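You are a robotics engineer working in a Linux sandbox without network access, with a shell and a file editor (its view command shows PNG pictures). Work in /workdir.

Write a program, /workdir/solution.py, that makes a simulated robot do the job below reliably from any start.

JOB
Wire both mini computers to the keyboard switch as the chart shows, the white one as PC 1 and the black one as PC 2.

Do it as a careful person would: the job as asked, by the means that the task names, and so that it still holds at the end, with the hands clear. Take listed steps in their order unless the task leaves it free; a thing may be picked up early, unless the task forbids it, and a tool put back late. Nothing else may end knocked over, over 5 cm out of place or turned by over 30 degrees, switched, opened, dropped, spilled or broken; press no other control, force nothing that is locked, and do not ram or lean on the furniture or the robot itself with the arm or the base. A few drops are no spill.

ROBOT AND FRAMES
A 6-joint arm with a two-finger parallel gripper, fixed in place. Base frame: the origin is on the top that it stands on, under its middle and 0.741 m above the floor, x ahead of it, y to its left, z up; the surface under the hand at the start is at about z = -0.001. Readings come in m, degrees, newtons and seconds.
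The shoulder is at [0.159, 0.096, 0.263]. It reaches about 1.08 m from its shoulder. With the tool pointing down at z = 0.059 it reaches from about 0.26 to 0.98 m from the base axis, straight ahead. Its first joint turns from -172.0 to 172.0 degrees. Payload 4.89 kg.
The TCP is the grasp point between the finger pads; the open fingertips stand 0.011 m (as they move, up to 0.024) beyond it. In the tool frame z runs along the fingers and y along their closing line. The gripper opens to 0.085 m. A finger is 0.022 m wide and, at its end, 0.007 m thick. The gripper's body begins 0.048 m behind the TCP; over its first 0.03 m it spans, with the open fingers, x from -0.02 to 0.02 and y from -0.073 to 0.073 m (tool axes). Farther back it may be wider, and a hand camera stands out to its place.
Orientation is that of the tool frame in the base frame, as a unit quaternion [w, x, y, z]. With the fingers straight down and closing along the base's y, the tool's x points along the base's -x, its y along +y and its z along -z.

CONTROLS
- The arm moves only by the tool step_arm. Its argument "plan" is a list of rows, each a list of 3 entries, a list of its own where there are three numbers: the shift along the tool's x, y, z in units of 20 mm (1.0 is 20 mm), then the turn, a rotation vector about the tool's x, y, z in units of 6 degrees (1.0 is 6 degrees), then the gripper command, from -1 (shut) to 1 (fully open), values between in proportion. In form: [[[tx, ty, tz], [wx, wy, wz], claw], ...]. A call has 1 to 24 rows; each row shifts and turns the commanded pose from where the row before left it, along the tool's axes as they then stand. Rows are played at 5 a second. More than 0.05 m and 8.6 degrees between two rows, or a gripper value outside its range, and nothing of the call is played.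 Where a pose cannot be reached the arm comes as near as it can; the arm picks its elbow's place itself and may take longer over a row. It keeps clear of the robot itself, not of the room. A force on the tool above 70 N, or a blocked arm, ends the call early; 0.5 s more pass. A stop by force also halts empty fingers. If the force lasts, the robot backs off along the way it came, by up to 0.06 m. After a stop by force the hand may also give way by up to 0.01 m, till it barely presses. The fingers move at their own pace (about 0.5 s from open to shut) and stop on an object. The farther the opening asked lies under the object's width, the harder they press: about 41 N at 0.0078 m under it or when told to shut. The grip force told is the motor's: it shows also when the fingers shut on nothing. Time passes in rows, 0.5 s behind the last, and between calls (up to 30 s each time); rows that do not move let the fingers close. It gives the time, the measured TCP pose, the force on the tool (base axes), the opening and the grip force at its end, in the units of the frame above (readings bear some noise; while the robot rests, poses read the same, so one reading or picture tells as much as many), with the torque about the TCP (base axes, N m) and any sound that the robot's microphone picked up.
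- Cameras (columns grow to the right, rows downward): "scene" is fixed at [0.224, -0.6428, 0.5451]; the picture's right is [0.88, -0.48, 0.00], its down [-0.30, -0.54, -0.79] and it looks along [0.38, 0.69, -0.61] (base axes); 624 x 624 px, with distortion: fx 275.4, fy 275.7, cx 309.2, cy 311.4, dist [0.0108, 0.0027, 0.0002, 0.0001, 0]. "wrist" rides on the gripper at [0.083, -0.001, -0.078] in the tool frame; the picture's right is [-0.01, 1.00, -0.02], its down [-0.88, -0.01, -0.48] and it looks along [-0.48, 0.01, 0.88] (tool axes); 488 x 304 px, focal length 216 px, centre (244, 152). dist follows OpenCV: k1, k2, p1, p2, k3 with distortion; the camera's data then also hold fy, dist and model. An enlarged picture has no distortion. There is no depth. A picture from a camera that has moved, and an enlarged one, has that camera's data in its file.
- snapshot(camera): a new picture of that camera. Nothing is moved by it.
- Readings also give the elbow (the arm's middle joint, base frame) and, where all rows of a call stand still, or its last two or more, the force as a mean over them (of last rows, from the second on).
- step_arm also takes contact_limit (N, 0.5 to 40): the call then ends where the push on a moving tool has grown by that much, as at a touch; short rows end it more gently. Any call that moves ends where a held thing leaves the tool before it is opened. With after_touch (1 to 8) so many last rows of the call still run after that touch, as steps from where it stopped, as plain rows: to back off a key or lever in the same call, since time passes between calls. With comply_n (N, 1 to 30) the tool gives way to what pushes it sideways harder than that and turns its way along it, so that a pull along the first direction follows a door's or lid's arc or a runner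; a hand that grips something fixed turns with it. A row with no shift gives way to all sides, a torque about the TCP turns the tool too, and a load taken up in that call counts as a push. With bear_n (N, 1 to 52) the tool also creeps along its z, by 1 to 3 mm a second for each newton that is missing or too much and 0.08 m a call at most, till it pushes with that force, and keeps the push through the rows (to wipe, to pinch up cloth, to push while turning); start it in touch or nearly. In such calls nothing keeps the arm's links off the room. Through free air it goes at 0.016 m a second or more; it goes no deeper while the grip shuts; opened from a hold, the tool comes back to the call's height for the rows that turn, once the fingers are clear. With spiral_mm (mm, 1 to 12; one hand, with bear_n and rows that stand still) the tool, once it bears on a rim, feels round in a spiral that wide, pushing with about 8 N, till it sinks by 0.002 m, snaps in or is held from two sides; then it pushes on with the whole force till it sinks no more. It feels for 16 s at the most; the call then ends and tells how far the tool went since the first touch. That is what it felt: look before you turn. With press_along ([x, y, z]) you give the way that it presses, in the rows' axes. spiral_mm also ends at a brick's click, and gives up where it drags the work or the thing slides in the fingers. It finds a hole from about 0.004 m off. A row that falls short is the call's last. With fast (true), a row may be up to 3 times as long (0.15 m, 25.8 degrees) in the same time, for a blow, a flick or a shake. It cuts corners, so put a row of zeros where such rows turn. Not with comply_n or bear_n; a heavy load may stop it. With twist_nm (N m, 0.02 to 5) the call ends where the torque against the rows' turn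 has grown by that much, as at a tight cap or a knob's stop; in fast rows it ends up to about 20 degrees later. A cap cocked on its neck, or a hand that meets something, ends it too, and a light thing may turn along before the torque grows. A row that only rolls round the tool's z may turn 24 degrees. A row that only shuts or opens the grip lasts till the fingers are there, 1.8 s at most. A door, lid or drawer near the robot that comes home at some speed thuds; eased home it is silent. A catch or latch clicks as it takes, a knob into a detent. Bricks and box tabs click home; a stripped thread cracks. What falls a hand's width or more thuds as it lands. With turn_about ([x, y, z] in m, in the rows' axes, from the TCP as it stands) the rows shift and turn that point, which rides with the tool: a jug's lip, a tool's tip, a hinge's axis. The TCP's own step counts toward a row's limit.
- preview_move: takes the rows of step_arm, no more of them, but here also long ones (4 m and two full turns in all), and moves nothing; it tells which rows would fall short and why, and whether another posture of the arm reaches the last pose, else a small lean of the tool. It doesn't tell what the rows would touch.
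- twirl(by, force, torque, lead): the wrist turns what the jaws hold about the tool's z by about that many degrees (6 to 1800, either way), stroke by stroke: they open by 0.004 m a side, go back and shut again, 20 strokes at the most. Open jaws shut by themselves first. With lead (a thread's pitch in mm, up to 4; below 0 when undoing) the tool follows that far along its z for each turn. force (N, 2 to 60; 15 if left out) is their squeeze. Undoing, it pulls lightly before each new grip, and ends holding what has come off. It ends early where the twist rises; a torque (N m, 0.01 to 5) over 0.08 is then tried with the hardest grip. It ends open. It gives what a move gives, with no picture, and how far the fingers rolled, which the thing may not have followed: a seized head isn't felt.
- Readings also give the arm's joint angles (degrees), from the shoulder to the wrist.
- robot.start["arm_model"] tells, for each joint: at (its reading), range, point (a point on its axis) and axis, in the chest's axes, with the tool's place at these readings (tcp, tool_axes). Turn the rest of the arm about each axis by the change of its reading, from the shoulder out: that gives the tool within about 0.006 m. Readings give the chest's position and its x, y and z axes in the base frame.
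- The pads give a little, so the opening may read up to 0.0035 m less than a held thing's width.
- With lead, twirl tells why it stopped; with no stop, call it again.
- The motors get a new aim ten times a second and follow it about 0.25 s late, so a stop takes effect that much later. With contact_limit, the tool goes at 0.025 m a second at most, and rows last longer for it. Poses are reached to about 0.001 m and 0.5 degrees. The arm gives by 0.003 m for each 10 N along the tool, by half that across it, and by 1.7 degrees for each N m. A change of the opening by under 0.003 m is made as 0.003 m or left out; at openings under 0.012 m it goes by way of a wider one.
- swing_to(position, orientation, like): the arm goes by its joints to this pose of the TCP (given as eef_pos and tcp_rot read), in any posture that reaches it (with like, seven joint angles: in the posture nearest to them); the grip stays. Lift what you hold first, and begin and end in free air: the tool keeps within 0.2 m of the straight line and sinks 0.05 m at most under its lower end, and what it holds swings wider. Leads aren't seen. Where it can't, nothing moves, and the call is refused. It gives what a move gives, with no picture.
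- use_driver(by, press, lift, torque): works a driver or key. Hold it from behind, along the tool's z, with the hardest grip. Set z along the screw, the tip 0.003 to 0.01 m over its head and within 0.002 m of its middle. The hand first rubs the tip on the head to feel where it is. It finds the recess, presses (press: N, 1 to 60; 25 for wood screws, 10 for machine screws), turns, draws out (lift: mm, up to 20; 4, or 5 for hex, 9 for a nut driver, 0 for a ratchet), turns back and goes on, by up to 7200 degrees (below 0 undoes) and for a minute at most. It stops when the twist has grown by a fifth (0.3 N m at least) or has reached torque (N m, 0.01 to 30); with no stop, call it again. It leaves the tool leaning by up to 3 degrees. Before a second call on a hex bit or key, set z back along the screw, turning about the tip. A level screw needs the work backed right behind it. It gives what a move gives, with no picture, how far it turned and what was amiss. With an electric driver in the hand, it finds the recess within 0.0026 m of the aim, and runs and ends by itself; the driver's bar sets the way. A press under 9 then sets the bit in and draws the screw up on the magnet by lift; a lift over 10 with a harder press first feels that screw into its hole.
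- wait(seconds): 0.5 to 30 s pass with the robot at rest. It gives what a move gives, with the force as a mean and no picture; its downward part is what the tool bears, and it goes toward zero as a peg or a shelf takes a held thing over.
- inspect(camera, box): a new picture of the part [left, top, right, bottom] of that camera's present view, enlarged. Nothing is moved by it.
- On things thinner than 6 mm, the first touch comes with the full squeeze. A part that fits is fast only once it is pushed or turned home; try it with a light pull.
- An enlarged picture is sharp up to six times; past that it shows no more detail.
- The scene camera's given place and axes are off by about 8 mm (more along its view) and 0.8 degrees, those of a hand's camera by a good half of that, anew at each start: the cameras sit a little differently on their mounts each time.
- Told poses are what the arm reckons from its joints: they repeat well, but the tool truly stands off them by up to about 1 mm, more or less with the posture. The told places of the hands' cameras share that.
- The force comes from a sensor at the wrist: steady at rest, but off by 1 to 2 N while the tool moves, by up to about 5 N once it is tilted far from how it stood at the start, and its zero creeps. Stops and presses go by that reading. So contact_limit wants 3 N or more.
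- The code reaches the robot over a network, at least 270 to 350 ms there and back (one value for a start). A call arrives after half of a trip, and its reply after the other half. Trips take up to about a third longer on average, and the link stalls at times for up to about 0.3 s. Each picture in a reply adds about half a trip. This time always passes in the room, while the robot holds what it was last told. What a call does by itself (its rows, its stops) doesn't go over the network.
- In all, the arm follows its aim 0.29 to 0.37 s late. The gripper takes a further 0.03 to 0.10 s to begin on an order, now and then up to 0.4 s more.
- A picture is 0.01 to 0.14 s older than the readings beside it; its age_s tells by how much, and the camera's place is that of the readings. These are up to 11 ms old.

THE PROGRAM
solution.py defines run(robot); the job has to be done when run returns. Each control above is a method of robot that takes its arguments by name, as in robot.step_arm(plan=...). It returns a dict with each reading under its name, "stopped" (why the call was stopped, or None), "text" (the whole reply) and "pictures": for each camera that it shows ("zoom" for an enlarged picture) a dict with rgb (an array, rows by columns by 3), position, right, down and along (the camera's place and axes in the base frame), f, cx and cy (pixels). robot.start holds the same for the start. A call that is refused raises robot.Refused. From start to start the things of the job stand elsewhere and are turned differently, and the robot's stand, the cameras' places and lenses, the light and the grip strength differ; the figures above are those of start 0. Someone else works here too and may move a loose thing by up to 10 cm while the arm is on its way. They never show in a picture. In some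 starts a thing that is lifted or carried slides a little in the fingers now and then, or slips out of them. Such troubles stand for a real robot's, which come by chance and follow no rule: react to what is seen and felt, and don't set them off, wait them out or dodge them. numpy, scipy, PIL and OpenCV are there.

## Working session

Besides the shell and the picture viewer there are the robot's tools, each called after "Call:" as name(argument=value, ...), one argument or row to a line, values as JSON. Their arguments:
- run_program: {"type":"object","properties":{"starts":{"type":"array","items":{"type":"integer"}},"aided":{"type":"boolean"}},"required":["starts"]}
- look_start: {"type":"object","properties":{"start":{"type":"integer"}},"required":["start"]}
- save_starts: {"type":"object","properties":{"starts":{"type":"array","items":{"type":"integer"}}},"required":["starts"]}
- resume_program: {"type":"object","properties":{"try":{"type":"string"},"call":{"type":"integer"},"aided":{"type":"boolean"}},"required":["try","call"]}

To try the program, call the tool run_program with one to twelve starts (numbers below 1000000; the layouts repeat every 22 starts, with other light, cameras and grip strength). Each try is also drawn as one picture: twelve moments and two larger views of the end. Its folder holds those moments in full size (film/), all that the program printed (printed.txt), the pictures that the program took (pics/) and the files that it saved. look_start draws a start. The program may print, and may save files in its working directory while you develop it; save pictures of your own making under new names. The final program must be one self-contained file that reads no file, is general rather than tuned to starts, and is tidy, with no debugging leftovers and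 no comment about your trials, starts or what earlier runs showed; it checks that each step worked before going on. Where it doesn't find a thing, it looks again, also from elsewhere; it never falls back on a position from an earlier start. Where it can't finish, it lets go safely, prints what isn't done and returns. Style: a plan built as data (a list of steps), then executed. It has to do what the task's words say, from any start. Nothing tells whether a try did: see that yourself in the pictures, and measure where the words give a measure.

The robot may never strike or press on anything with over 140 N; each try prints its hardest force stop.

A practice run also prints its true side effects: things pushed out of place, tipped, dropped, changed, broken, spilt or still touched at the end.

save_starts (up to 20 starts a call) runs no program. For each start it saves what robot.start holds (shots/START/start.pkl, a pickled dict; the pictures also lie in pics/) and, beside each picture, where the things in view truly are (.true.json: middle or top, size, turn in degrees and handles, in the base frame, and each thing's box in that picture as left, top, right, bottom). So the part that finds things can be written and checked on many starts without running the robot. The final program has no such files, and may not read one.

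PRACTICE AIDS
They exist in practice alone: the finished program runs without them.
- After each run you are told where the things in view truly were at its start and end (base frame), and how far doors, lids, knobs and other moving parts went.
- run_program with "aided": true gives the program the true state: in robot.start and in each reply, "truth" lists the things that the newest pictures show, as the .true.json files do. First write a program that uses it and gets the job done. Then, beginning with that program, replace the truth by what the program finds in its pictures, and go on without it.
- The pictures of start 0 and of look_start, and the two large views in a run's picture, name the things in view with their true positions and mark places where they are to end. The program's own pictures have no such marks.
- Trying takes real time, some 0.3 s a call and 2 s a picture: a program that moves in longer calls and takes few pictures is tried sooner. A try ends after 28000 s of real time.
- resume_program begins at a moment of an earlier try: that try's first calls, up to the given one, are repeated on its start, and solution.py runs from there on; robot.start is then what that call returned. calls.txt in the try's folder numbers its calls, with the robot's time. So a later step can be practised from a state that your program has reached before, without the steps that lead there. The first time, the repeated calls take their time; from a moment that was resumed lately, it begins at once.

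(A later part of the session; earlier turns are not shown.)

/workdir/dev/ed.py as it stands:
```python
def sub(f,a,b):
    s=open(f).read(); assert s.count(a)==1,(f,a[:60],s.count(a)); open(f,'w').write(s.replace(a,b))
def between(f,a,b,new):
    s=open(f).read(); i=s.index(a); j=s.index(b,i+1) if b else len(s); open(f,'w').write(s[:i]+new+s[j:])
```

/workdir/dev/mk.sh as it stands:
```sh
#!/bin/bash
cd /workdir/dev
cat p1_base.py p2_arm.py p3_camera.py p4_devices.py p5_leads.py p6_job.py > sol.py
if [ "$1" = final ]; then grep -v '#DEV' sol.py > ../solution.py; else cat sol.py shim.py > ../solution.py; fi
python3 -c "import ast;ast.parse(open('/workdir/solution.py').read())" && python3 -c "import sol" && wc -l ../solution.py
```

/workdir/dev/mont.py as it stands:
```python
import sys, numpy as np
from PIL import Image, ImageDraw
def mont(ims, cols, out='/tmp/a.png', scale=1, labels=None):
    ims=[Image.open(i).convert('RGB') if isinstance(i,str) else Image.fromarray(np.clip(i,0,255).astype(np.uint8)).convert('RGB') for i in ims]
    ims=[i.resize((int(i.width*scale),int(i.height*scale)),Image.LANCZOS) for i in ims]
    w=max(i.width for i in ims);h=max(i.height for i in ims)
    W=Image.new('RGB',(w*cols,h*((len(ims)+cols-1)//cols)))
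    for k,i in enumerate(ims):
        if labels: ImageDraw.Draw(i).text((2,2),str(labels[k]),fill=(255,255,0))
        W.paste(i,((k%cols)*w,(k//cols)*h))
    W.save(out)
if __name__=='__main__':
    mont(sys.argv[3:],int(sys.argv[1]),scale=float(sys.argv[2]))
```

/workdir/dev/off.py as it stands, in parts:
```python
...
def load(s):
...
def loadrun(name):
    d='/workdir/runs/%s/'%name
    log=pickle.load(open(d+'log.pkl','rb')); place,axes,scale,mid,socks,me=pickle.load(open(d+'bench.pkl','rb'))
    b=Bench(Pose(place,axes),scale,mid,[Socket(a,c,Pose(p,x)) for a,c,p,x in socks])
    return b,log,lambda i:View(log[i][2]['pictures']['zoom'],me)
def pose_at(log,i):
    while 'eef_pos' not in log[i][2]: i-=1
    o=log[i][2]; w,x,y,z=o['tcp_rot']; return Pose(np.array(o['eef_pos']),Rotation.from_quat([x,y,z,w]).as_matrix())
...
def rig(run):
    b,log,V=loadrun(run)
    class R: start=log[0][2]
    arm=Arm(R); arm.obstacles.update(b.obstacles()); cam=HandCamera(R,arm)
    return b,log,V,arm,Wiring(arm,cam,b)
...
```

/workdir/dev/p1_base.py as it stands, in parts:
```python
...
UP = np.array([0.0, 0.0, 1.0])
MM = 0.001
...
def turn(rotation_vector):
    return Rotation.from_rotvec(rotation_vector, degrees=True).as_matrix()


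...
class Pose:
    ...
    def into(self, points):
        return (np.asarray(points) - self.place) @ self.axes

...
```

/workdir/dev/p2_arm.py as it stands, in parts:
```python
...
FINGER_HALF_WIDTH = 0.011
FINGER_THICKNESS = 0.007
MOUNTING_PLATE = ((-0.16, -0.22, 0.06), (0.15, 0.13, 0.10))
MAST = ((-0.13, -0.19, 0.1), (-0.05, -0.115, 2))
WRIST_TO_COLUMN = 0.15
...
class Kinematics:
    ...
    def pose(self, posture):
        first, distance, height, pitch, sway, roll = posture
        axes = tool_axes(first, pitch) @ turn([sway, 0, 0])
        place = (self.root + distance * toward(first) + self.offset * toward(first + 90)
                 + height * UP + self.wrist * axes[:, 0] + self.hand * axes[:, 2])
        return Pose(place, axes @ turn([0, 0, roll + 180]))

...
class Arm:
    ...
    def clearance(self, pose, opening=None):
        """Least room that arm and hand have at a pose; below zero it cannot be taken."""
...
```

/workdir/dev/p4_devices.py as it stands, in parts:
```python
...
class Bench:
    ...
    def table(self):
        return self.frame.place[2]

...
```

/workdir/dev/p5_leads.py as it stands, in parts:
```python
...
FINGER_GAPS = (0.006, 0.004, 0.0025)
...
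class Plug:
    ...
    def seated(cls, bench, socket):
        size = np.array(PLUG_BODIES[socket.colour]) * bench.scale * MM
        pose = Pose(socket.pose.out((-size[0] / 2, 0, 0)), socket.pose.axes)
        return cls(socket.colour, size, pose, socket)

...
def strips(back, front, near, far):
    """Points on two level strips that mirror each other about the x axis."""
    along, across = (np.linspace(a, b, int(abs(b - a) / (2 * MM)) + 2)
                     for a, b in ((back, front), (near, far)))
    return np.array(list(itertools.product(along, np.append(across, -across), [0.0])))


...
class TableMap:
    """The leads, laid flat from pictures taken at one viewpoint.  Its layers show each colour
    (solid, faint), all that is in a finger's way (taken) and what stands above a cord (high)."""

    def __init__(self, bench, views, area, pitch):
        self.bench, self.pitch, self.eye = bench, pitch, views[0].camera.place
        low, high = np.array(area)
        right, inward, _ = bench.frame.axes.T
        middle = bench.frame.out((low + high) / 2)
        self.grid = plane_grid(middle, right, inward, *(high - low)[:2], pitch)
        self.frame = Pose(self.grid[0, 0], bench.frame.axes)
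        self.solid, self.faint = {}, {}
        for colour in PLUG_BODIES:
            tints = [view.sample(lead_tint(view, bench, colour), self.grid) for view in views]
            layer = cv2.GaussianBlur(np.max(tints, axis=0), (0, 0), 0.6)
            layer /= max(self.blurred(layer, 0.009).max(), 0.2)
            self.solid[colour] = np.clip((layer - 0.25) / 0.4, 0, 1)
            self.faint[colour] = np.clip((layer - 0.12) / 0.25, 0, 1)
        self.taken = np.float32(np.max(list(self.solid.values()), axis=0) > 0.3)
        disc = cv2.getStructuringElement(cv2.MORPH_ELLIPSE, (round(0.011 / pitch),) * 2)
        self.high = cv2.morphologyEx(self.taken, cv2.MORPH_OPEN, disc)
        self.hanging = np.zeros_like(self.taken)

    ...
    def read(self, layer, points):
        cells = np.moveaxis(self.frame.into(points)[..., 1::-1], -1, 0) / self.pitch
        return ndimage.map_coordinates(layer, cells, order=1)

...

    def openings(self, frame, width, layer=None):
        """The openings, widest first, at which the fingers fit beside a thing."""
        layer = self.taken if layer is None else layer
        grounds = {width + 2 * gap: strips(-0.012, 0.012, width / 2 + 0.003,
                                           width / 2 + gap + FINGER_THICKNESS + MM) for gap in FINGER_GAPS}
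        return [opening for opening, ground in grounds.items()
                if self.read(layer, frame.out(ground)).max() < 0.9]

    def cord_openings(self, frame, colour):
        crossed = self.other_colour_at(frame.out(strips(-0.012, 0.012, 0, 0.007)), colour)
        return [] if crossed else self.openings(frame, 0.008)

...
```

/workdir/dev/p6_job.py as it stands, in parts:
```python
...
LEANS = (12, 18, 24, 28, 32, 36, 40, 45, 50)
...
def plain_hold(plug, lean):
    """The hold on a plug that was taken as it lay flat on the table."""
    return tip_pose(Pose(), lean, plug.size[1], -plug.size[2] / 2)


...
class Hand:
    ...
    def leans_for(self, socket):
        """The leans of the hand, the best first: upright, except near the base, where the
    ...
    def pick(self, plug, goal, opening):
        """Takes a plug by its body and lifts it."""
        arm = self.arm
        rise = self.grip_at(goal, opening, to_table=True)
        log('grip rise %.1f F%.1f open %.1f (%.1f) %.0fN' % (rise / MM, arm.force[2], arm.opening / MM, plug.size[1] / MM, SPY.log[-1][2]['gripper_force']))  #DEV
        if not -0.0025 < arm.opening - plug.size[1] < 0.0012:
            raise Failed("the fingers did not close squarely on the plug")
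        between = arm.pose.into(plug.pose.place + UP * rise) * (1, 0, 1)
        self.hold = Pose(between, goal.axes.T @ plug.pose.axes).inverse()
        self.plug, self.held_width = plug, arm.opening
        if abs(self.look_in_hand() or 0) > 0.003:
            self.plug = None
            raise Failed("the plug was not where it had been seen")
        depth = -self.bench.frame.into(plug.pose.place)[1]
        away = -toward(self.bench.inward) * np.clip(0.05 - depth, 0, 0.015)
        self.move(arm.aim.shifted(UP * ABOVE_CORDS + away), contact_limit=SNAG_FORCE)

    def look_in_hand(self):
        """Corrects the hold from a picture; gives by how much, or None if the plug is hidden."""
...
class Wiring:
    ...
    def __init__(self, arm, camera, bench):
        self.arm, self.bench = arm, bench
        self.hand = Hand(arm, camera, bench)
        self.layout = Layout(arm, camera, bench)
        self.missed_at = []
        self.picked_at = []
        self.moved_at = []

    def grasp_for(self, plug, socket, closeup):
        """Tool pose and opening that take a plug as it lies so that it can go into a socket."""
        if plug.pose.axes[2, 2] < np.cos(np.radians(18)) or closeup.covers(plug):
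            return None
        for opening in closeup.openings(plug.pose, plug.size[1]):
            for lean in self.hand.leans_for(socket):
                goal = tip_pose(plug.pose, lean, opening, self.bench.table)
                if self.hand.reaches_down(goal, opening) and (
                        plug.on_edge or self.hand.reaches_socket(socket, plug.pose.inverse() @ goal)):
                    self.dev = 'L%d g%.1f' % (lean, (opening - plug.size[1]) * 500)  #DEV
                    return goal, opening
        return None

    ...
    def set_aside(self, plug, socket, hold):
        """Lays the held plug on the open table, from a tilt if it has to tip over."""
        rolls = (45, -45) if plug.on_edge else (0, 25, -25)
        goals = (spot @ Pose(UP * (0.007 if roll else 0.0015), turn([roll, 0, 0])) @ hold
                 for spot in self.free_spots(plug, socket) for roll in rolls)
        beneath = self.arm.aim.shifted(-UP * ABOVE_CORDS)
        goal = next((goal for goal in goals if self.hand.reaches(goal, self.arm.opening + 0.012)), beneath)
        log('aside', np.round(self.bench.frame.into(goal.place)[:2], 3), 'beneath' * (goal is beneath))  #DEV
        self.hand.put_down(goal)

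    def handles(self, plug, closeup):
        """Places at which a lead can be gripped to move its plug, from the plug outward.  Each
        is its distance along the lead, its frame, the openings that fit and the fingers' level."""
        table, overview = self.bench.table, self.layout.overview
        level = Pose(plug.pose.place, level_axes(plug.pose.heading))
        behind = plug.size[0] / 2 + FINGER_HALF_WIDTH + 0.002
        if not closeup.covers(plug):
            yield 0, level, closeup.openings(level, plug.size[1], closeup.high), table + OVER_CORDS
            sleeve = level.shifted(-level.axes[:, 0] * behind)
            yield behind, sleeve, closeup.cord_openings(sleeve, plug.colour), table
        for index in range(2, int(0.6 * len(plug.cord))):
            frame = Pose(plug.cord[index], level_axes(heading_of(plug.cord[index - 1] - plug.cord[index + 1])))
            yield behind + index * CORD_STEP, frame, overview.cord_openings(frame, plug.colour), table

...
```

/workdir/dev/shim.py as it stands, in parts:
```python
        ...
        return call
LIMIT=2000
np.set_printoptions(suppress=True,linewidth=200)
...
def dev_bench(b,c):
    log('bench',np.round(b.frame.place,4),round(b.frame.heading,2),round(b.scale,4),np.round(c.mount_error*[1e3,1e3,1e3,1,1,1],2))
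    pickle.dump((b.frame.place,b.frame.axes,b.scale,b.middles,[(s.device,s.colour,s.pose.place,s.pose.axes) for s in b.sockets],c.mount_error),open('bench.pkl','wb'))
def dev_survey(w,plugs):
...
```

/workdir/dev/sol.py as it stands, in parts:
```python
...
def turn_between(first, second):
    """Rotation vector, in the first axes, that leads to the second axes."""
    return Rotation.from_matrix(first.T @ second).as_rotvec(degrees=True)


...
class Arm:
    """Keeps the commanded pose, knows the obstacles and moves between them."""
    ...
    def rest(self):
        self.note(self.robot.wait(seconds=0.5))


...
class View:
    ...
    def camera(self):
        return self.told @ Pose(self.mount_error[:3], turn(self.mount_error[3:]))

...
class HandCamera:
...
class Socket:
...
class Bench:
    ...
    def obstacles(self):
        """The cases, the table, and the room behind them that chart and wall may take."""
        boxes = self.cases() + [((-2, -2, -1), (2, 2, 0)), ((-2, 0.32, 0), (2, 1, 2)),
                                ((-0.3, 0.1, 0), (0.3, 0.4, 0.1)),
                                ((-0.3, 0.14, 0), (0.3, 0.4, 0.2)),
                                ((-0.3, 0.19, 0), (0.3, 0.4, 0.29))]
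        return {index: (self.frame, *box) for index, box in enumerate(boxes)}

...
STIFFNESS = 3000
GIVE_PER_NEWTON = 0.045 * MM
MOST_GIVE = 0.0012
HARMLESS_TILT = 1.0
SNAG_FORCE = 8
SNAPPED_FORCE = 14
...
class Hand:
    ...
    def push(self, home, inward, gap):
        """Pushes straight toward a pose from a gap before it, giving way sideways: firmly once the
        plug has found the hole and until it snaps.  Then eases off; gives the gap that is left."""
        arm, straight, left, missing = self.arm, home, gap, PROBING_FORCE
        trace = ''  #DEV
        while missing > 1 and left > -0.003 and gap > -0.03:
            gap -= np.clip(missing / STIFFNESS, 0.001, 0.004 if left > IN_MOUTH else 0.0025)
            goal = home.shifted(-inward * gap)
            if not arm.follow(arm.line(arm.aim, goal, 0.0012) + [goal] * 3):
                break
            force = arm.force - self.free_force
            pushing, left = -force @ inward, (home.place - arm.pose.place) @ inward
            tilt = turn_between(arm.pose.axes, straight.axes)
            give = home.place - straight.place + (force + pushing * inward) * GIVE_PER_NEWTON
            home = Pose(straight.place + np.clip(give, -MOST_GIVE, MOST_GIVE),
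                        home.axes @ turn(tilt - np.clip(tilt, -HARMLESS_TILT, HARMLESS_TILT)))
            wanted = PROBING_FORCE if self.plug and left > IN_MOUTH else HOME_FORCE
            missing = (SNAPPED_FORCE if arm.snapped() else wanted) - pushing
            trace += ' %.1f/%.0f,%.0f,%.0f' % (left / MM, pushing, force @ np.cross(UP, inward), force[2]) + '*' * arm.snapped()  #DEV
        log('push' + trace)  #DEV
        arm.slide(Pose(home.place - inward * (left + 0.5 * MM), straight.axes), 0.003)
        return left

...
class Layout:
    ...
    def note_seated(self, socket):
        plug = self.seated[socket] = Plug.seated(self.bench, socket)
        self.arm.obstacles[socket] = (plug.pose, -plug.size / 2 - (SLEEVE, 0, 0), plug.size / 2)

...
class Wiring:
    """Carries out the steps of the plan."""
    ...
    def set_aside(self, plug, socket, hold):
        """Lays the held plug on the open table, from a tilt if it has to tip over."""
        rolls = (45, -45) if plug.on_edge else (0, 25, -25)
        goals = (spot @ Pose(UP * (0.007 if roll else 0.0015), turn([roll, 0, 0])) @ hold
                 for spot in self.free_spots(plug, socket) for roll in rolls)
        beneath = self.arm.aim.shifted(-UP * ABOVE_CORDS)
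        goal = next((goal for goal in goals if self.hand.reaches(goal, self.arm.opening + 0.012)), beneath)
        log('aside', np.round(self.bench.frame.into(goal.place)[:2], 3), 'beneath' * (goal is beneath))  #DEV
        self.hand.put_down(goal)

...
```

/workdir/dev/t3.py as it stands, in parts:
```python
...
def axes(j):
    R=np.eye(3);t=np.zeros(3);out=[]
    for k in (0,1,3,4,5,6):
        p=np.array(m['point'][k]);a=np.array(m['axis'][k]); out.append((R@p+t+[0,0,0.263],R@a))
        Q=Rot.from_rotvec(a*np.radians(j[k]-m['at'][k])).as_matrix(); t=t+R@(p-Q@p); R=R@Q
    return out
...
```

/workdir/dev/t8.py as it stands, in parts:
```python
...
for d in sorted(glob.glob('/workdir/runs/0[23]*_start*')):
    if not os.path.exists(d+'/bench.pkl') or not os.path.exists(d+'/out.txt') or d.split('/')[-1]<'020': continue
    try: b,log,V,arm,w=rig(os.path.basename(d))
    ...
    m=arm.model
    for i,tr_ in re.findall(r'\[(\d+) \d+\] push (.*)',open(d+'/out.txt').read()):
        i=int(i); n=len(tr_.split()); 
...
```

```bash
cd /workdir/dev; python3 - <<'E'
from ed import *
sub('p2_arm.py','FINGER_THICKNESS = 0.007\n','FINGER_THICKNESS = 0.007\nFINGER_BULGE = 0.012\n')
sub('p5_leads.py','''    (solid, faint), all that is in a finger's way (taken) and what stands above a cord (high)."""''','''    (solid, faint), all that is in a finger's way (taken), the plugs (bodies) and all that
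    stands higher than a lying cord (high)."""''')
sub('p5_leads.py','''        self.high = cv2.morphologyEx(self.taken, cv2.MORPH_OPEN, disc)
''','''        self.bodies = cv2.morphologyEx(self.taken, cv2.MORPH_OPEN, disc)
        self.high = self.bodies.copy()
''')
between('p5_leads.py','    def openings(self','    def cord_openings','''    def openings(self, frame, width, over_cords=False):
        """The openings, widest first, at which the fingers fit beside a thing."""
        def is_free(layer, reach):
            ground = strips(-0.012, 0.012, width / 2 + 0.003, width / 2 + reach + MM)
            return self.read(layer, frame.out(ground)).max() < 0.9

        return [width + 2 * gap for gap in FINGER_GAPS
                if is_free(self.high if over_cords else self.taken, gap + FINGER_THICKNESS)
                and (over_cords or is_free(self.bodies, gap + FINGER_BULGE))]

''')
sub('p6_job.py','closeup.openings(level, plug.size[1], closeup.high)','closeup.openings(level, plug.size[1], over_cords=True)')
sub('p6_job.py','if abs(self.look_in_hand() or 0) > 0.003:','if not plug.on_edge and abs(self.look_in_hand() or 0) > 0.003:')
sub('p6_job.py','            for lean in self.hand.leans_for(socket):\n                goal','            for lean in LEANS if plug.on_edge else self.hand.leans_for(socket):\n                goal')
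E
./mk.sh; cat > q.py <<'E'
from off import *
import glob,os,re
b,log,V,arm,w=rig('034_start109')
s=b.sockets[3]; home=Plug.seated(b,s); p=replace(home,size=home.size[[0,2,1]])
for lean in LEANS:
    h=plain_hold(p,lean); spot=Pose(np.append(s.pose.out((-0.12,0,0))[:2],b.table+p.size[2]/2),s.pose.axes)
    print(lean,[round(arm.clearance(spot@Pose(UP*0.007,turn([r,0,0]))@h,0.022)*1000,1) for r in (45,-45)],end='; ')
out=[]
for d in sorted(glob.glob('/workdir/runs/03[14]*_start*')):
    for i,tr_ in re.findall(r'\[(\d+) \d+\] push (.*)',open(d+'/out.txt').read()):
        gap=left=10.5; missing=14; worst=-9
        for x in tr_.split():
            gap-=np.clip(missing/3,1,4 if left>6.5 else 2.5)
            left=float(x.split('/')[0]); f=float(x.split('/')[1].split(',')[0])
            worst=max(worst,left-gap-f/3); missing=(14 if '*' in x or left>6.5 else 55)-f
        out.append((round(worst,1),d[-12:],i))
print(sorted(out)[-8:])
E
python3 q.py; grep -h -m1 "grip rise" ../runs/034_start{65,66,87,88}/out.txt; grep -A14 "connect the video socket of PC 1" ../runs/034_start69/out.txt | grep -v "survey\|order" | cut -c1-250
```

```text
1916 ../solution.py
12 [np.float64(1.2), np.float64(1.2)]; 18 [np.float64(1.6), np.float64(1.6)]; 24 [np.float64(1.8), np.float64(1.8)]; 28 [np.float64(1.9), np.float64(1.9)]; 32 [np.float64(2.0), np.float64(2.0)]; 36 [np.float64(1.9), np.float64(1.9)]; 40 [np.float64(1.9), np.float64(1.9)]; 45 [np.float64(1.7), np.float64(1.7)]; 50 [np.float64(1.4), np.float64(1.4)]; [(np.float64(2.3), '/034_start71', '308'), (np.float64(2.3), '/034_start88', '437'), (np.float64(2.5), '/034_start69', '421'), (np.float64(2.6), '/034_start69', '91'), (np.float64(2.7), '/034_start68', '160'), (np.float64(2.7), '/034_start72', '94'), (np.float64(4.2), '/031_start26',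 '220'), (np.float64(46.0), '034_start109', '172')]
[103 169] grip rise -0.0 F-0.2 open 19.5 (19.8) 75N
[77 120] grip rise -0.1 F-0.9 open 19.6 (19.6) 82N
[103 172] grip rise -0.0 F-1.0 open 19.6 (19.7) 94N
[77 122] grip rise -0.1 F-0.2 open 19.6 (19.6) 33N
[140 239] == connect the video socket of PC 1
[146 251] close [-0.143 -0.067] -20 1.40 0.90 dz -0.3 [2.2 0.2 0.1] 
[146 251] grasp L12 g6.0
[149 260] touch -0.7 F0.8
[152 264] grip rise -0.1 F0.4 open 19.6 (19.5) 64N
[153 264] hand 0.06 0.95 
[157 273] hand -0.07 1.00 
[170 300] push 7.1/2,-1,-0 5.0/8,1,1 4.6/13,2,6 4.3/23,4,5 4.0/30,4,4 2.7/32,2,3 2.5/39,2,1 2.6/45,4,-1 2.2/54,3,-2 2.2/57,3,-3
[171 302] at [-2.6  0.1  2. ]
[172 302] hand 0.10 1.00 
[178 315] gap [-3.3  0.1] 0.91 
[194 347] push 6.3/-0,-1,-0 3.3/0,-1,-0 2.9/8,-1,-1 2.9/15,1,-2 2.7/21,1,-1 2.5/28,3,-2 2.0/36,2,-2 2.0/41,3,-2 1.8/47,5,-2 1.7/53,4,-2 1.5/55,4,-2
[202 363] gap [-2.3  0.5] 0.91 
[202 363] !! the plug is not fully home
--
[211 375] == connect the video socket of PC 1
[214 383] gap [-2.3  0.2] 0.91 
[227 409] push 5.8/-0,-0,0 3.5/-0,-1,-0 2.2/5,-1,-1 1.9/11,0,0 1.7/17,1,-1 1.4/26,2,-0 1.3/31,2,-0 -1.0/32,2,-2*
[235 424] gap [0.2 0.1] 0.91 
[240 431] == connect the USB socket of PC 1
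[246 443] close [-0.002 -0.108] -49 1.35 0.90 dz 0.1 [0.5 0.1 0.1] 
[246 443] grasp L12 g6.0
[249 452] touch -0.4 F0.7
[252 456] grip rise 0.2 F0.6 open 16.0 (15.8) 65N
[253 456] hand 0.66 1.00 
[257 463] hand 0.06 0.92 
[267 484] push 7.0/2,-1,3 5.3/10,2,3 4.4/13,1,-1 1.1/15,1,1 0.2/15,1,0 0.0/22,4,1 -1.6/28,2,-0*
```

```bash
cd /workdir/dev; cat t7.py | head -30; grep -l "resume\|RESUME" *.py; wc -l xlib2.py e10.py; head -30 e10.py; grep -c "E(" ../runs/02[6-9]*/out.txt ../runs/03*/out.txt | grep -v ":0"
```

```text
from off import *
import sol,time
sol.log=lambda *a:None; sol.dev_survey=lambda *a:None
def state(run,i,seated):
    b,log,V,arm,w=rig(run); L=w.layout
    for k in seated: L.note_seated(b.sockets[k])
    ov=L.overview=TableMap(b,[V(i-1),V(i)],LEAD_AREA,1.5*MM); L.loose=[]
    for c in PLUG_BODIES:
        s=[p for p in L.seated.values() if p.colour==c]; l=ov.loose_plugs(c,s)[:4-len(s)]
        ov.pair_up(s+l,L.may_pair); L.loose+=l
    ov.mark_tongues(L.loose)
    return b,log,V,arm,w
if __name__=='__main__':
  ims=[]
  for run,i,seated,nxt in (('028_start26',551,(0,1,2,3,4,7),6),('028_start30',300,(0,1,2,3,4,7),6),('028_start26',360,(0,1,2,3),7),('028_start26',399,(0,1,2,3,7),4)):
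    b,log,V,arm,w=state(run,i,seated); L=w.layout
    bu=L.buried_by(b.sockets[nxt]); print(run,[str(s) for s in bu])
    m=L.overview; im=np.ascontiguousarray(np.dstack([m.solid['red'],0*m.solid['blue'],m.solid['blue']])*255).astype(np.uint8)
    for s,p in L.waiting().items(): cv2.polylines(im,[m.cells(L.course(p,s))],False,(0,150,0))
    for s in bu:
        sp=next(w.free_spots(L.plug_for(s),s)); print(b.frame.into(sp.place)); cv2.circle(im,tuple(map(int,m.cells(sp.place[None])[0])),6,(255,255,0))
    ims.append(im[::-1,250:])
  for run,i,seated,nxt in (('028_start26',600,(0,1,2,3,4,6,7),5),('028_start26',698,(0,1,2,3,4,6,7),5),('028_start30',339,(0,1,2,3,4,6,7),5)):
    b,log,V,arm,w=state(run,i,seated); L=w.layout; m=L.overview
    im=np.ascontiguousarray(np.dstack([m.solid['red'],0*m.solid['blue'],m.solid['blue']])*255).astype(np.uint8)
    t=time.time()
    for along,frame,grip,op,end in w.lead_grips(L.plug_for(b.sockets[nxt]),b.sockets[nxt],m):
        w.moved_at.append(frame.place); a,c=m.cells(np.array([frame.place,end.place])); cv2.arrowedLine(im,tuple(map(int,a)),tuple(map(int,c)),(0,255,0)); print('%.3f'%along,end=' ')
    print(time.time()-t)
    ims.append(im[::-1,250:])
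  25 xlib2.py
  28 e10.py
  53 total
def run(robot):
    np.set_printoptions(suppress=True)
    def P(o):
        w,x,y,z=o['tcp_rot']; return Pose(np.array(o['eef_pos']),Rotation.from_quat([x,y,z,w]).as_matrix())
    def T(o):
        t=min([t for t in o['truth'] if 'plug' in t['name']],key=lambda t:np.linalg.norm(t['centre']-P(o).place)); return np.array(t['centre']),t['tilt']
    o=robot.wait(seconds=0.5); p0=aim=P(o); ax=level_axes(p0.heading); f0=np.array(o['force']); t0=T(o)[0]
    def go(goals,rest=3):
        nonlocal aim,o
        rows=[[(a.into(b.place)/0.02).tolist(),(turn_between(a.axes,b.axes)/6).tolist(),-1] for a,b in zip([aim]+goals,goals)]
        o=robot.step_arm(plan=rows+[[[0,0,0],[0,0,0],-1]]*rest); aim=goals[-1]
    for name,W in (('c0',0),('c1.5',1.5),('c-1',-1),('none',None)):
        line=name; base=aim
        for i in range(17):
            f=(np.array(o.get('mean force') or o['force'])-f0)@ax
            base=base.shifted(ax@(0.008 if i==0 else 0.002,f[1]*0.045*MM,f[2]*0.045*MM))
            rot=p0.axes@turn_between(p0.axes,P(o).axes)@ax
            if W is not None and rot[1]>W and i: base=Pose(base.place,turn(ax[:,1]*(W-rot[1]))@base.axes)
            go([Pose((aim.place+base.place)/2,base.axes),base])
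            f=(np.array(o.get('mean force') or o['force'])-f0)@ax
            line+=' %.1f/%.0f(%.0f,%d)%s'%(10.5-((P(o).place-p0.place)@ax)[0]*1000,-f[0],10.5-((T(o)[0]-t0)@ax)[0]*1000,T(o)[1],o.get('heard') or '')
            if o.get('heard') or -f[0]>56: break
        line+=' out'
        for i in range(14):
            go([aim.shifted(ax@(-0.003,0,0))]); f=(np.array(o.get('mean force') or o['force'])-f0)@ax; line+=' %.0f'%f[0]
            if o.get('heard') or ((aim.place-p0.place)@ax)[0]<0: break
        print(line)
        go([Pose(aim.place+(p0.place-aim.place)*k/4,p0.axes) for k in (1,2,3,4)]); aim=P(o); go([p0])
../runs/026_start6/out.txt:1
../runs/030_start21/out.txt:3
../runs/034_start109/out.txt:6
```

```bash
cd /workdir/dev; grep -A9 -m1 "E(" ../runs/026_start6/out.txt | grep -v order | cut -c1-140; grep -A9 "E(" ../runs/030_start21/out.txt | grep -v order | cut -c1-140 | head -40; cat > q.py <<'E'
from off import *
b,log,V,arm,w=rig('034_start109')
idx=[727,734,758,782,803,827]
mont([log[i][2]['pictures']['zoom']['rgb'] for i in idx],3,labels=idx,scale=0.8)
E
python3 q.py
```

```text
[142 248] survey S(5/75) 1.31(2/54) 1.26(3/68) 0.84E(5/59)
[142 248] == connect the video socket of PC 2
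[148 260] close [ 0.089 -0.072] -103 1.37 0.53 dz 3.3 [-2.  13.1  0.6] T[-0.7  0.2  3.1] y1 t76
[148 260] free up 0.028 [ 0.062 -0.066  0.035 -0.06 ]
[151 275] touch -0.5 F0.9
[157 285] aside [ 0.032 -0.091] 
[168 315] survey S(3/36) 1.31(3/34) 1.28(3/45) 1.28(3/64)
[168 315] survey S(8/79) 1.33(8/63) 1.31(2/54) 1.23(2/67)
[174 327] close [ 0.05  -0.065] -37 1.38 0.91 dz 2.6 [ 1.8  8.8 -0.1] T[-1.3 -0.   2.1] y0 t81
[691 1499] survey S(5/39) 1.36(3/36) 1.35(2/53) 1.10E(5/87)
[691 1499] == connect the video socket of PC 1
[697 1513] close [-0.138 -0.078] 17 1.38 0.91 dz -0.0 [ 0.3  0.5 -0. ] 
[697 1513] grasp L36 g6.0
[700 1522] touch -1.0 F0.3
[703 1526] grip rise -0.4 F-0.3 open 19.6 (19.7) 91N
[704 1526] hand 0.25 0.86 
[708 1535] hand -0.20 0.95 
[716 1553] push 7.5/3,0,-0 6.1/8,1,-2 3.9/12,4,1 3.7/15,4,1 -0.2/17,3,-1*
--
[728 1575] survey S(5/40) 1.35(3/38) 1.35(2/55) 0.86E(6/88)
[728 1575] == connect the USB socket of PC 2
[734 1588] close [ 0.208 -0.142] -60 1.39 0.90 dz -0.1 [1.5 0.3 0. ] 
[734 1588] grasp L12 g6.0
[737 1597] touch -0.6 F-0.3
[740 1602] grip rise 0.0 F-0.7 open 16.0 (16.0) 91N
[741 1602] hand -0.10 0.93 
[745 1614] hand 0.25 0.86 
[754 1634] push 7.5/1,-0,-1 5.2/9,3,-1 3.0/11,3,-1 0.6/11,3,-1 -0.7/12,3,-1* -0.8/16,3,-1*
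--
[766 1655] survey S(6/26) S(2/51) 1.36(2/21) 0.85E(6/65)
[766 1655] == connect the video socket of the black computer
[772 1668] close [ 0.114 -0.095] -28 1.38 0.92 dz -0.3 [ 2.3 -0.2  0. ] 
[772 1668] grasp L12 g6.0
[775 1678] touch -1.0 F-0.3
[778 1682] grip rise -0.4 F-0.7 open 19.6 (19.7) 91N
[779 1682] hand 0.31 0.95 
[783 1693] hand -0.43 0.95 
[792 1713] push 7.8/3,0,-0 5.8/9,3,-0 4.4/11,2,-1 1.2/12,2,-2 1.0/16,2,-2 -0.7/18,4,-2*
```

View /tmp/a.png

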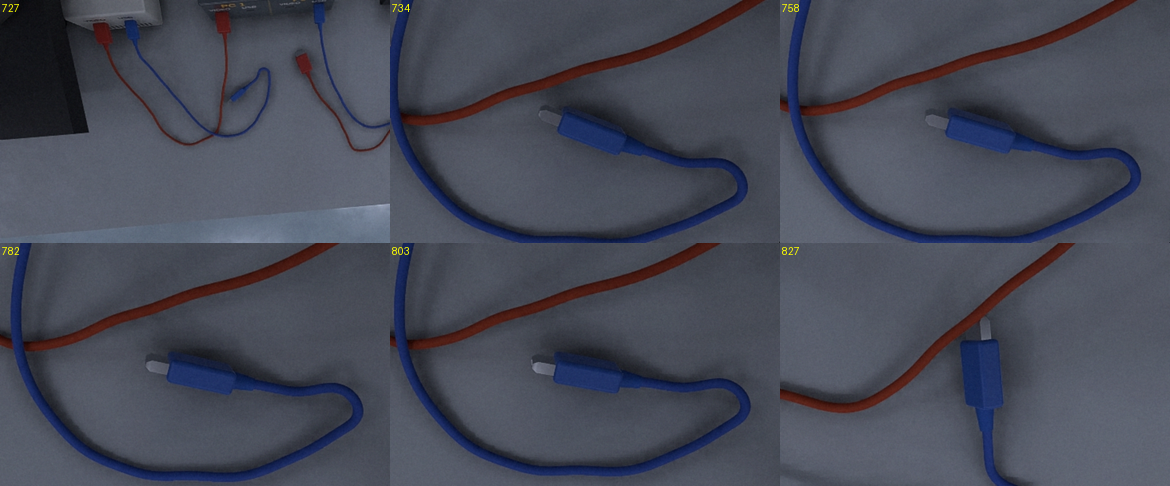

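```bash
cd /workdir/dev; python3 - <<'E'
from ed import *
sub('p6_job.py','(0.007 if roll else 0.0015)','(0.0015 + 0.0002 * abs(roll))')
sub('p6_job.py','while missing > 1 and left > -0.003 and gap > -0.03:','while missing > 1 and left > -0.003:')
sub('p6_job.py','''            tilt = turn_between(arm.pose.axes, straight.axes)
''','''            if left - gap - pushing / STIFFNESS > MOST_LAG:
                arm.barred.append(arm.pose)
                break
            tilt = turn_between(arm.pose.axes, straight.axes)
''')
sub('p6_job.py','MOST_GIVE = 0.0012\n','MOST_GIVE = 0.0012\nMOST_LAG = 0.007\n')
E
./mk.sh
cat > res.py <<'E'
"""res.py RUN CALL 'seated' 'code' -> ../solution.py for resume_program"""
from off import *
import base64
run,call,seated,code=sys.argv[1],int(sys.argv[2]),eval(sys.argv[3]),sys.argv[4]
d='/workdir/runs/%s/'%run
lg=pickle.load(open(d+'log.pkl','rb')); st=dict(lg[0][2]); w=dict(st['pictures']['wrist']); w['rgb']=None; st['pictures']={'wrist':w}
claw=next(k['plan'][-1][2] for n,k,o in lg[call::-1] if 'plan' in k)
blob=base64.b64encode(pickle.dumps((st,pickle.load(open(d+'bench.pkl','rb'))))).decode()
src=open('sol.py').read()+'''
def run(robot):
    import base64
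    st,(place,axes,scale,mid,socks,me)=pickle.loads(base64.b64decode(%r))
    st['pictures']['wrist']['rgb']=np.zeros((304,488,3)); robot.start=st; robot.log[0]=('start',{},st)
    arm=Arm(robot); camera=HandCamera(robot,arm); camera.mount_error[:]=me
    b=Bench(Pose(place,axes),scale,mid,[Socket(a,c,Pose(p,x)) for a,c,p,x in socks]); arm.obstacles.update(b.obstacles()); dev_bench(b,camera)
    arm.rest(); arm.aim=arm.pose; arm.claw=%r
    w=Wiring(arm,camera,b); S=b.sockets
    for k in %r: w.layout.note_seated(S[k]); w.layout.home.add(S[k])
    %s
'''%(blob,claw,seated,code.replace('\n','\n    '))+open('shim.py').read().replace('LIMIT=2000','LIMIT=%d'%(lg[call][2]['time']+900))
open('../solution.py','w').write(src)
E
python3 res.py 034_start109 728 '(0,1,2,5,6,7)' 'w.layout.survey(); w.connect(S[3])'; grep "==" ../runs/034_start109/out.txt | head -14
```

```text
1920 ../solution.py
[67 99] == connect the video socket of the white computer
[197 372] == connect the video socket of the white computer
[260 509] == connect the USB socket of the white computer
[299 589] == connect the video socket of PC 1
[337 660] == connect the USB socket of PC 1
[408 808] == connect the video socket of PC 2
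[457 903] == connect the video socket of PC 2
[475 940] == connect the video socket of PC 2
[496 980] == connect the USB socket of PC 2
[534 1057] == connect the video socket of the black computer
[573 1134] == connect the USB socket of the black computer
[611 1206] == connect the video socket of PC 2
[728 1440] == connect the USB socket of PC 1
[797 1591] == connect the USB socket of PC 1Traceback (most recent call last):
  File "/workdir/dev/res.py", line 20, in <module>
    '''%(blob,claw,seated,code.replace('\n','\n    '))+open('shim.py').read().replace('LIMIT=2000','LIMIT=%d'%(lg[call][2]['time']+900))
                                                                                                               ~~~~~~~~~~~^^^^^^^^
KeyError: 'time'
```

Call:
resume_program(
  try="034_start109",
  call=728,
  aided=true,
)

```text
start 109: the program ran to its end; ended at 1441 s after 0 calls; force stops 0; side effects: none; picture: runs/035_start109/film.png
truly, at the start (base frame, m): red video lead middle [0.207, -0.328, -0.003]; red video plug middle [0.191, -0.242, 0.0], turned -47.0 degrees; red video plug middle [0.255, -0.195, 0.0], turned -16.0 degrees; blue usb lead middle [0.439, -0.278, 0.002]; blue usb plug middle [0.331, -0.188, -0.001], turned 42.0 degrees; blue usb plug middle [0.441, -0.18, 0.002], turned 8.0 degrees; red video lead middle [0.509, -0.277, -0.002]; red video plug middle [0.472, -0.16, 0.001], turned 1.0 degrees; red video plug middle [0.544, -0.159, 0.0], turned 0.0 degrees; blue usb lead middle [0.592, -0.291, -0.001]; blue usb plug middle [0.647, -0.194, -0.001], turned -58.0 degrees; blue usb plug middle [0.71, -0.231, -0.001], turned -50.0 degrees
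truly, at the end (base frame, m): red video lead middle [0.278, -0.181, 0.012]; red video plug middle [0.181, -0.071, 0.032], turned 2.0 degrees; red video plug middle [0.365, -0.07, 0.032], turned 0.0 degrees; blue usb lead middle [0.337, -0.181, 0.007]; blue usb plug middle [0.227, -0.07, 0.032], turned 3.0 degrees; blue usb plug middle [0.37, -0.174, 0.005], turned -19.0 degrees; red video lead middle [0.592, -0.209, 0.005]; red video plug middle [0.485, -0.134, 0.001], turned 18.0 degrees; red video plug middle [0.651, -0.067, 0.032], turned 0.0 degrees; blue usb lead middle [0.605, -0.178, 0.014]; blue usb plug middle [0.512, -0.068, 0.032], turned 1.0 degrees; blue usb plug middle [0.696, -0.066, 0.032], turned 0.0 degrees
Traceback (most recent call last):
  File "solution.py", line 1917, in run
    try: _run(SPY)
         ~~~~^^^^^
  File "solution.py", line 1851, in run
    camera = HandCamera(robot, arm)
  File "solution.py", line 410, in __init__
    self.finder = View(robot.start["pictures"]["wrist"], self.mount_error)
                       ~~~~~~~~~~~~~~~~~~~~~~~^^^^^^^^^
KeyError: 'wrist'
real 0 cpu 0
```

```bash
cd /workdir/dev; sed -i "s/(lg\[call\]\[2\]\['time'\]+900)/(max(o.get('time',0) for n,k,o in lg[:call+1])+900)/" res.py; python3 res.py 034_start109 728 '(0,1,2,5,6,7)' 'w.layout.survey(); w.connect(S[3])' && echo ok
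```

```text
ok
```

Call:
resume_program(
  try="034_start109",
  call=728,
  aided=true,
)

```text
start 109: the program ran to its end; ended at 1655 s after 98 calls; force stops 0; side effects: none; picture: runs/036_start109/film.png
truly, at the start (base frame, m): red video lead middle [0.207, -0.328, -0.003]; red video plug middle [0.191, -0.242, 0.0], turned -47.0 degrees; red video plug middle [0.255, -0.195, 0.0], turned -16.0 degrees; blue usb lead middle [0.439, -0.278, 0.002]; blue usb plug middle [0.331, -0.188, -0.001], turned 42.0 degrees; blue usb plug middle [0.441, -0.18, 0.002], turned 8.0 degrees; red video lead middle [0.509, -0.277, -0.002]; red video plug middle [0.472, -0.16, 0.001], turned 1.0 degrees; red video plug middle [0.544, -0.159, 0.0], turned 0.0 degrees; blue usb lead middle [0.592, -0.291, -0.001]; blue usb plug middle [0.647, -0.194, -0.001], turned -58.0 degrees; blue usb plug middle [0.71, -0.231, -0.001], turned -50.0 degrees
truly, at the end (base frame, m): red video lead middle [0.283, -0.18, 0.011]; red video plug middle [0.181, -0.071, 0.032], turned 2.0 degrees; red video plug middle [0.365, -0.07, 0.032], turned 0.0 degrees; blue usb lead middle [0.276, -0.208, 0.007]; blue usb plug middle [0.225, -0.07, 0.032], turned -1.0 degrees; blue usb plug middle [0.281, -0.209, 0.004], turned 21.0 degrees; red video lead middle [0.592, -0.209, 0.005]; red video plug middle [0.485, -0.134, 0.001], turned 18.0 degrees; red video plug middle [0.651, -0.067, 0.032], turned 0.0 degrees; blue usb lead middle [0.605, -0.178, 0.014]; blue usb plug middle [0.512, -0.068, 0.032], turned 1.0 degrees; blue usb plug middle [0.696, -0.066, 0.032], turned 0.0 degrees
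Traceback (most recent call last):
  File "solution.py", line 1928, in run
    try: _run(SPY)
         ~~~~^^^^^
  File "solution.py", line 1881, in run
    w.layout.survey(); w.connect(S[3])
                       ~~~~~~~~~^^^^^^
  File "solution.py", line 1755, in connect
    plug = self.fetch(socket, first)
  File "solution.py", line 1731, in fetch
    raise Failed("the plug could not be brought into the open")
<run_path>.Failed: the plug could not be brought into the open
real 213 cpu 10
```

```bash
cd /workdir/dev; cut -c1-180 ../runs/036_start109/out.txt
```

```text
[0 0] bench [ 0.4379 -0.0547 -0.0051] 0.45 0.94 [-3.97 -3.29 -0.13 -0.03  0.44  0.04]
[6 1446] survey S(4/32) S(3/64) S(4/30) 1.26(4/64)
[6 1446] survey S(7/21) S(2/62) S(2/27) 1.15E(7/67)
[12 1456] close [-0.068 -0.12 ] 124 1.24 0.35 dz -3.0 [-0.3 -2.5 -0.1] T[ 0.3 -1.2  2.1] y-144 t97
[12 1456] grasp L12 g6.0
[15 1466] touch -0.2 F0.1
[18 1470] grip rise 0.4 F-0.3 open 9.6 (9.4) 26N
[19 1473] aside [-0.122 -0.106] 
[29 1498] survey S(6/34) S(6/64) S(4/30) 1.28(5/64)
[29 1498] survey S(8/43) S(2/82) S(2/48) 1.16E(7/59)
[35 1509] close [-0.164 -0.164] 108 1.24 0.48 dz 0.5 [-1.6 -7.5 -0.1] T[0.3 0.5 1.1] y-90 t98
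[35 1509] grasp L12 g6.0
[38 1518] touch -0.2 F-0.1
[41 1522] grip rise 0.4 F-0.2 open 9.2 (9.4) 26N
[42 1525] aside [-0.122 -0.091] 
[52 1550] survey S(6/34) S(7/65) S(4/30) 1.28(4/63)
[52 1550] survey S(8/41) S(2/80) S(2/46) 1.18E(6/58)
[58 1560] close [-0.156 -0.158] 117 1.25 0.35 dz 0.1 [-0.1 -3.1 -0.1] T[ 0.7 -0.3  1.1] y-91 t98
[58 1560] grasp L12 g6.0
[61 1570] touch -0.2 F0.2
[64 1574] grip rise 0.4 F0.0 open 9.6 (9.4) 26N
[65 1578] aside [-0.122 -0.091] 
[75 1602] survey S(5/33) S(6/64) S(4/30) 1.28(4/63)
[75 1602] survey S(7/42) S(2/81) S(2/46) 1.17E(7/66)
[81 1613] close [-0.158 -0.161] 117 1.25 0.35 dz 0.1 [ 0.  -2.9 -0. ] T[0.3 0.4 1.1] y-90 t98
[81 1613] grasp L12 g6.0
[84 1622] touch 0.0 F1.7
[87 1626] grip rise 0.6 F0.7 open 9.2 (9.4) 26N
[88 1629] aside [-0.122 -0.091] 
[98 1654] survey S(6/34) S(7/65) S(5/30) 1.26(4/63)
[98 1654] survey S(7/41) S(2/80) S(2/46) 1.18E(7/57)
```

```bash
cd /workdir/dev; cat > q.py <<'E'
from off import *
b,log,V,arm,w=rig('036_start109')
for i in list(range(19,25))+list(range(42,48)):
    o=log[i][2]; p=pose_at(log,i); print(i,len(log[i][1].get('plan',[])),np.round(b.frame.into(o['eef_pos']),3),round(p.heading),np.round(p.axes[:,2],2),o['force'],o['opening'],(o['stopped'] or '')[:70])
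idx=[5,28,35,51,58,97]
mont([log[i][2]['pictures']['zoom']['rgb'] for i in idx],3,labels=idx,scale=0.8)
print([t for t in log[35][2]['truth'] if 'plug' in t['name']])
E
python3 q.py
```

```text
19 6 [-0.063 -0.116  0.082] -145 [-0.17 -0.12 -0.98] [0.2, 0.6, -0.6] 0.0096 
20 19 [-0.122 -0.105  0.087] 82 [-0.69  0.2  -0.69] [-1.3, 1.2, -1.4] 0.0096 
21 14 [-0.122 -0.106  0.031] 82 [-0.69  0.2  -0.69] [-1.8, 0.7, -1.4] 0.0096 
22 1 [-0.122 -0.106  0.031] 82 [-0.69  0.2  -0.69] [-1.4, 0.7, -0.7] 0.0211 
23 4 [-0.111 -0.109  0.059] 82 [-0.69  0.2  -0.69] [-2.0, 1.0, -1.4] 0.0211 
24 9 [-0.111 -0.109  0.22 ] 82 [-0.69  0.2  -0.69] [-2.1, 1.1, -1.2] 0.0211 
42 6 [-0.158 -0.162  0.082] -162 [-0.2  -0.06 -0.98] [0.0, 0.2, -0.7] 0.0092 
43 17 [-0.122 -0.091  0.086] 82 [-0.69  0.21 -0.69] [-1.4, 0.3, -1.5] 0.0096 
44 14 [-0.122 -0.091  0.031] 82 [-0.69  0.21 -0.69] [-1.5, 0.3, -1.2] 0.0096 
45 1 [-0.122 -0.091  0.031] 82 [-0.7   0.2  -0.69] [-2.0, 0.5, -0.9] 0.0211 
46 4 [-0.11  -0.094  0.059] 82 [-0.7   0.2  -0.69] [-1.4, 1.0, -1.0] 0.0211 
47 9 [-0.11  -0.095  0.22 ] 82 [-0.7   0.2  -0.69] [-1.8, 1.4, -1.5] 0.0211 
[{'name': 'red video plug', 'centre': [0.181, -0.071, 0.032], 'size': [0.02, 0.011, 0.046], 'yaw': 2.0, 'tilt': 92, 'foot_top_z': [0.025, 0.038]}, {'name': 'red video plug', 'centre': [0.365, -0.07, 0.032], 'size': [0.02, 0.011, 0.046], 'yaw': 0.0, 'tilt': 91, 'foot_top_z': [0.026, 0.038]}, {'name': 'blue usb plug', 'centre': [0.226, -0.07, 0.032], 'size': [0.016, 0.009, 0.044], 'yaw': 1.0, 'tilt': 91, 'foot_top_z': [0.027, 0.037]}, {'name': 'blue usb plug', 'centre': [0.275, -0.221, 0.004], 'size': [0.016, 0.009, 0.044], 'yaw': 18.0, 'tilt': 98, 'foot_top_z': [-0.007, 0.015]}, {'name': 'red video plug', 'centre': [0.485, -0.134, 0.001], 'size': [0.02, 0.011, 0.046],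 'yaw': 18.0, 'tilt': 86, 'foot_top_z': [-0.006, 0.008]}, {'name': 'red video plug', 'centre': [0.651, -0.067, 0.032], 'size': [0.02, 0.011, 0.046], 'yaw': 0.0, 'tilt': 91, 'foot_top_z': [0.026, 0.038]}, {'name': 'blue usb plug', 'centre': [0.512, -0.068, 0.032], 'size': [0.016, 0.009, 0.044], 'yaw': 1.0, 'tilt': 91, 'foot_top_z': [0.027, 0.037]}, {'name': 'blue usb plug', 'centre': [0.696, -0.066, 0.032], 'size': [0.016, 0.009, 0.044], 'yaw': 0.0, 'tilt': 91, 'foot_top_z': [0.027, 0.037]}]
```

View /tmp/a.png

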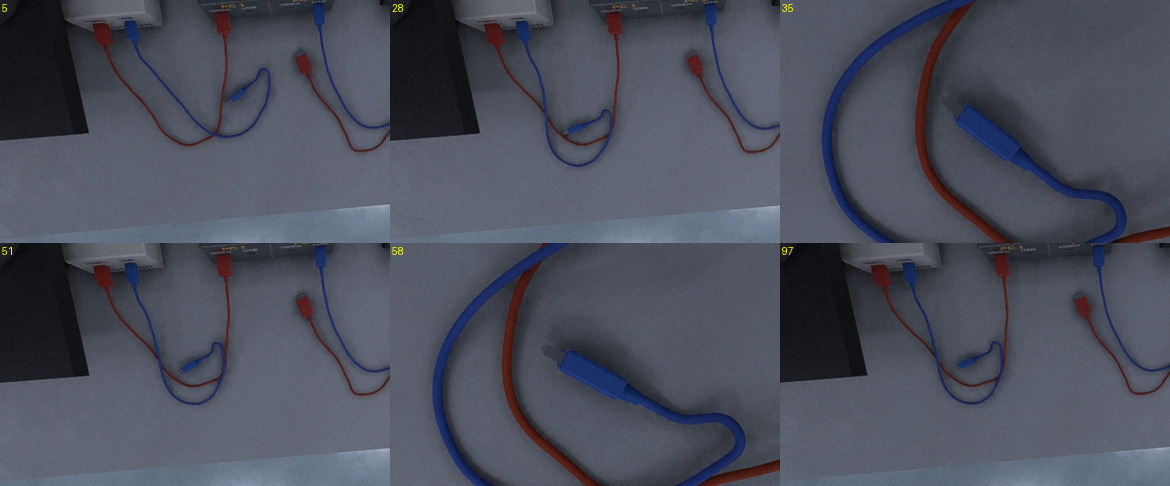

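```bash
cd /workdir/dev; python3 - <<'E'
from ed import *
sub('p6_job.py','''        """Lays the held plug on the open table, from a tilt if it has to tip over."""
        rolls = (45, -45) if plug.on_edge else (0, 25, -25)
''','''        """Lays the held plug on the open table.  One that stood on edge is let go from a tilt,
        to either side by turns, as a twisted cord may stand it up again."""
        rolls = next(self.tipping_rolls) if plug.on_edge else (0, 25, -25)
''')
sub('p6_job.py','''        self.moved_at = []

''','''        self.moved_at = []
        self.tipping_rolls = itertools.cycle([(-55, -45, -35), (55, 45, 35)])

''')
E
./mk.sh; python3 res.py 034_start109 728 '(0,1,2,5,6,7)' 'w.layout.survey(); w.connect(S[3])' && echo ok
```

```text
1922 ../solution.py
ok
```

Call:
resume_program(
  try="034_start109",
  call=728,
  aided=true,
)

```text
start 109: the program ran to its end; ended at 1659 s after 109 calls; force stops 0; side effects: none; picture: runs/037_start109/film.png
truly, at the start (base frame, m): red video lead middle [0.207, -0.328, -0.003]; red video plug middle [0.191, -0.242, 0.0], turned -47.0 degrees; red video plug middle [0.255, -0.195, 0.0], turned -16.0 degrees; blue usb lead middle [0.439, -0.278, 0.002]; blue usb plug middle [0.331, -0.188, -0.001], turned 42.0 degrees; blue usb plug middle [0.441, -0.18, 0.002], turned 8.0 degrees; red video lead middle [0.509, -0.277, -0.002]; red video plug middle [0.472, -0.16, 0.001], turned 1.0 degrees; red video plug middle [0.544, -0.159, 0.0], turned 0.0 degrees; blue usb lead middle [0.592, -0.291, -0.001]; blue usb plug middle [0.647, -0.194, -0.001], turned -58.0 degrees; blue usb plug middle [0.71, -0.231, -0.001], turned -50.0 degrees
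truly, at the end (base frame, m): red video lead middle [0.279, -0.181, 0.011]; red video plug middle [0.181, -0.071, 0.032], turned 2.0 degrees; red video plug middle [0.365, -0.07, 0.032], turned 0.0 degrees; blue usb lead middle [0.356, -0.147, 0.012]; blue usb plug middle [0.227, -0.07, 0.032], turned 5.0 degrees; blue usb plug middle [0.439, -0.162, 0.003], turned -134.0 degrees; red video lead middle [0.592, -0.209, 0.005]; red video plug middle [0.485, -0.134, 0.001], turned 18.0 degrees; red video plug middle [0.651, -0.067, 0.032], turned 0.0 degrees; blue usb lead middle [0.605, -0.178, 0.014]; blue usb plug middle [0.512, -0.068, 0.032], turned 1.0 degrees; blue usb plug middle [0.696, -0.066, 0.032], turned 0.0 degrees
Traceback (most recent call last):
  File "solution.py", line 1930, in run
    try: _run(SPY)
         ~~~~^^^^^
  File "solution.py", line 1883, in run
    w.layout.survey(); w.connect(S[3])
                       ~~~~~~~~~^^^^^^
  File "solution.py", line 1757, in connect
    plug = self.fetch(socket, first)
  File "solution.py", line 1733, in fetch
    raise Failed("the plug could not be brought into the open")
<run_path>.Failed: the plug could not be brought into the open
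real 202 cpu 11
```

```bash
cd /workdir/dev; grep -v survey ../runs/037_start109/out.txt | cut -c1-180
```

```text
[0 0] bench [ 0.4379 -0.0547 -0.0051] 0.45 0.94 [-3.97 -3.29 -0.13 -0.03  0.44  0.04]
[12 1456] close [-0.068 -0.12 ] 124 1.23 0.35 dz -2.3 [ 0.1 -0.3 -0. ] T[ 0.2 -1.1  2.1] y-144 t97
[12 1456] grasp L12 g6.0
[15 1466] touch -0.2 F0.8
[18 1470] grip rise 0.4 F-0.1 open 9.6 (9.4) 26N
[19 1474] aside [-0.07  -0.136] 
[35 1509] close [-0.076 -0.141] 49 1.20 0.62 dz 7.9 [-18.9   0.   -6.1] T[-0.5  2.1  5.4] y-34 t99
[35 1509] free up 0 [-0.078 -0.143 -0.078 -0.143]
[38 1518] touch 0.1 F-0.1
[43 1526] aside [-0.045 -0.073] 
[59 1561] covered
[59 1561] close [-0.082 -0.098] 83 1.01 0.61 dz 3.0 [-8.2 -8.  -1. ] T[-1.1 -1.   5.4] y-34 t99
[59 1561] free up 0.066 [-0.026 -0.123 -0.003 -0.18 ]
[65 1574] touch 0.1 F0.3
[74 1594] snag [-1.8  2.1 -1.9] [ 0.4366 -0.2351  0.1798]
[89 1617] covered
[89 1617] close [-0.088 -0.167] 166 1.18 0.34 dz -4.2 [-1.  -4.1 -0.1] T[0.1 0.6 1.1] y-83 t96
[89 1617] free up 0.082 [-0.053 -0.111 -0.029 -0.072]
[95 1629] touch -0.1 F0.2
```

```bash
cd /workdir/dev; python3 res.py 034_start109 728 '(0,1,2,5,6,7)' 'execute(build_plan(w.layout),w); print(len(w.layout.home))' && grep -n "^LIMIT" ../solution.py
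```

```text
1900:LIMIT=2339
```

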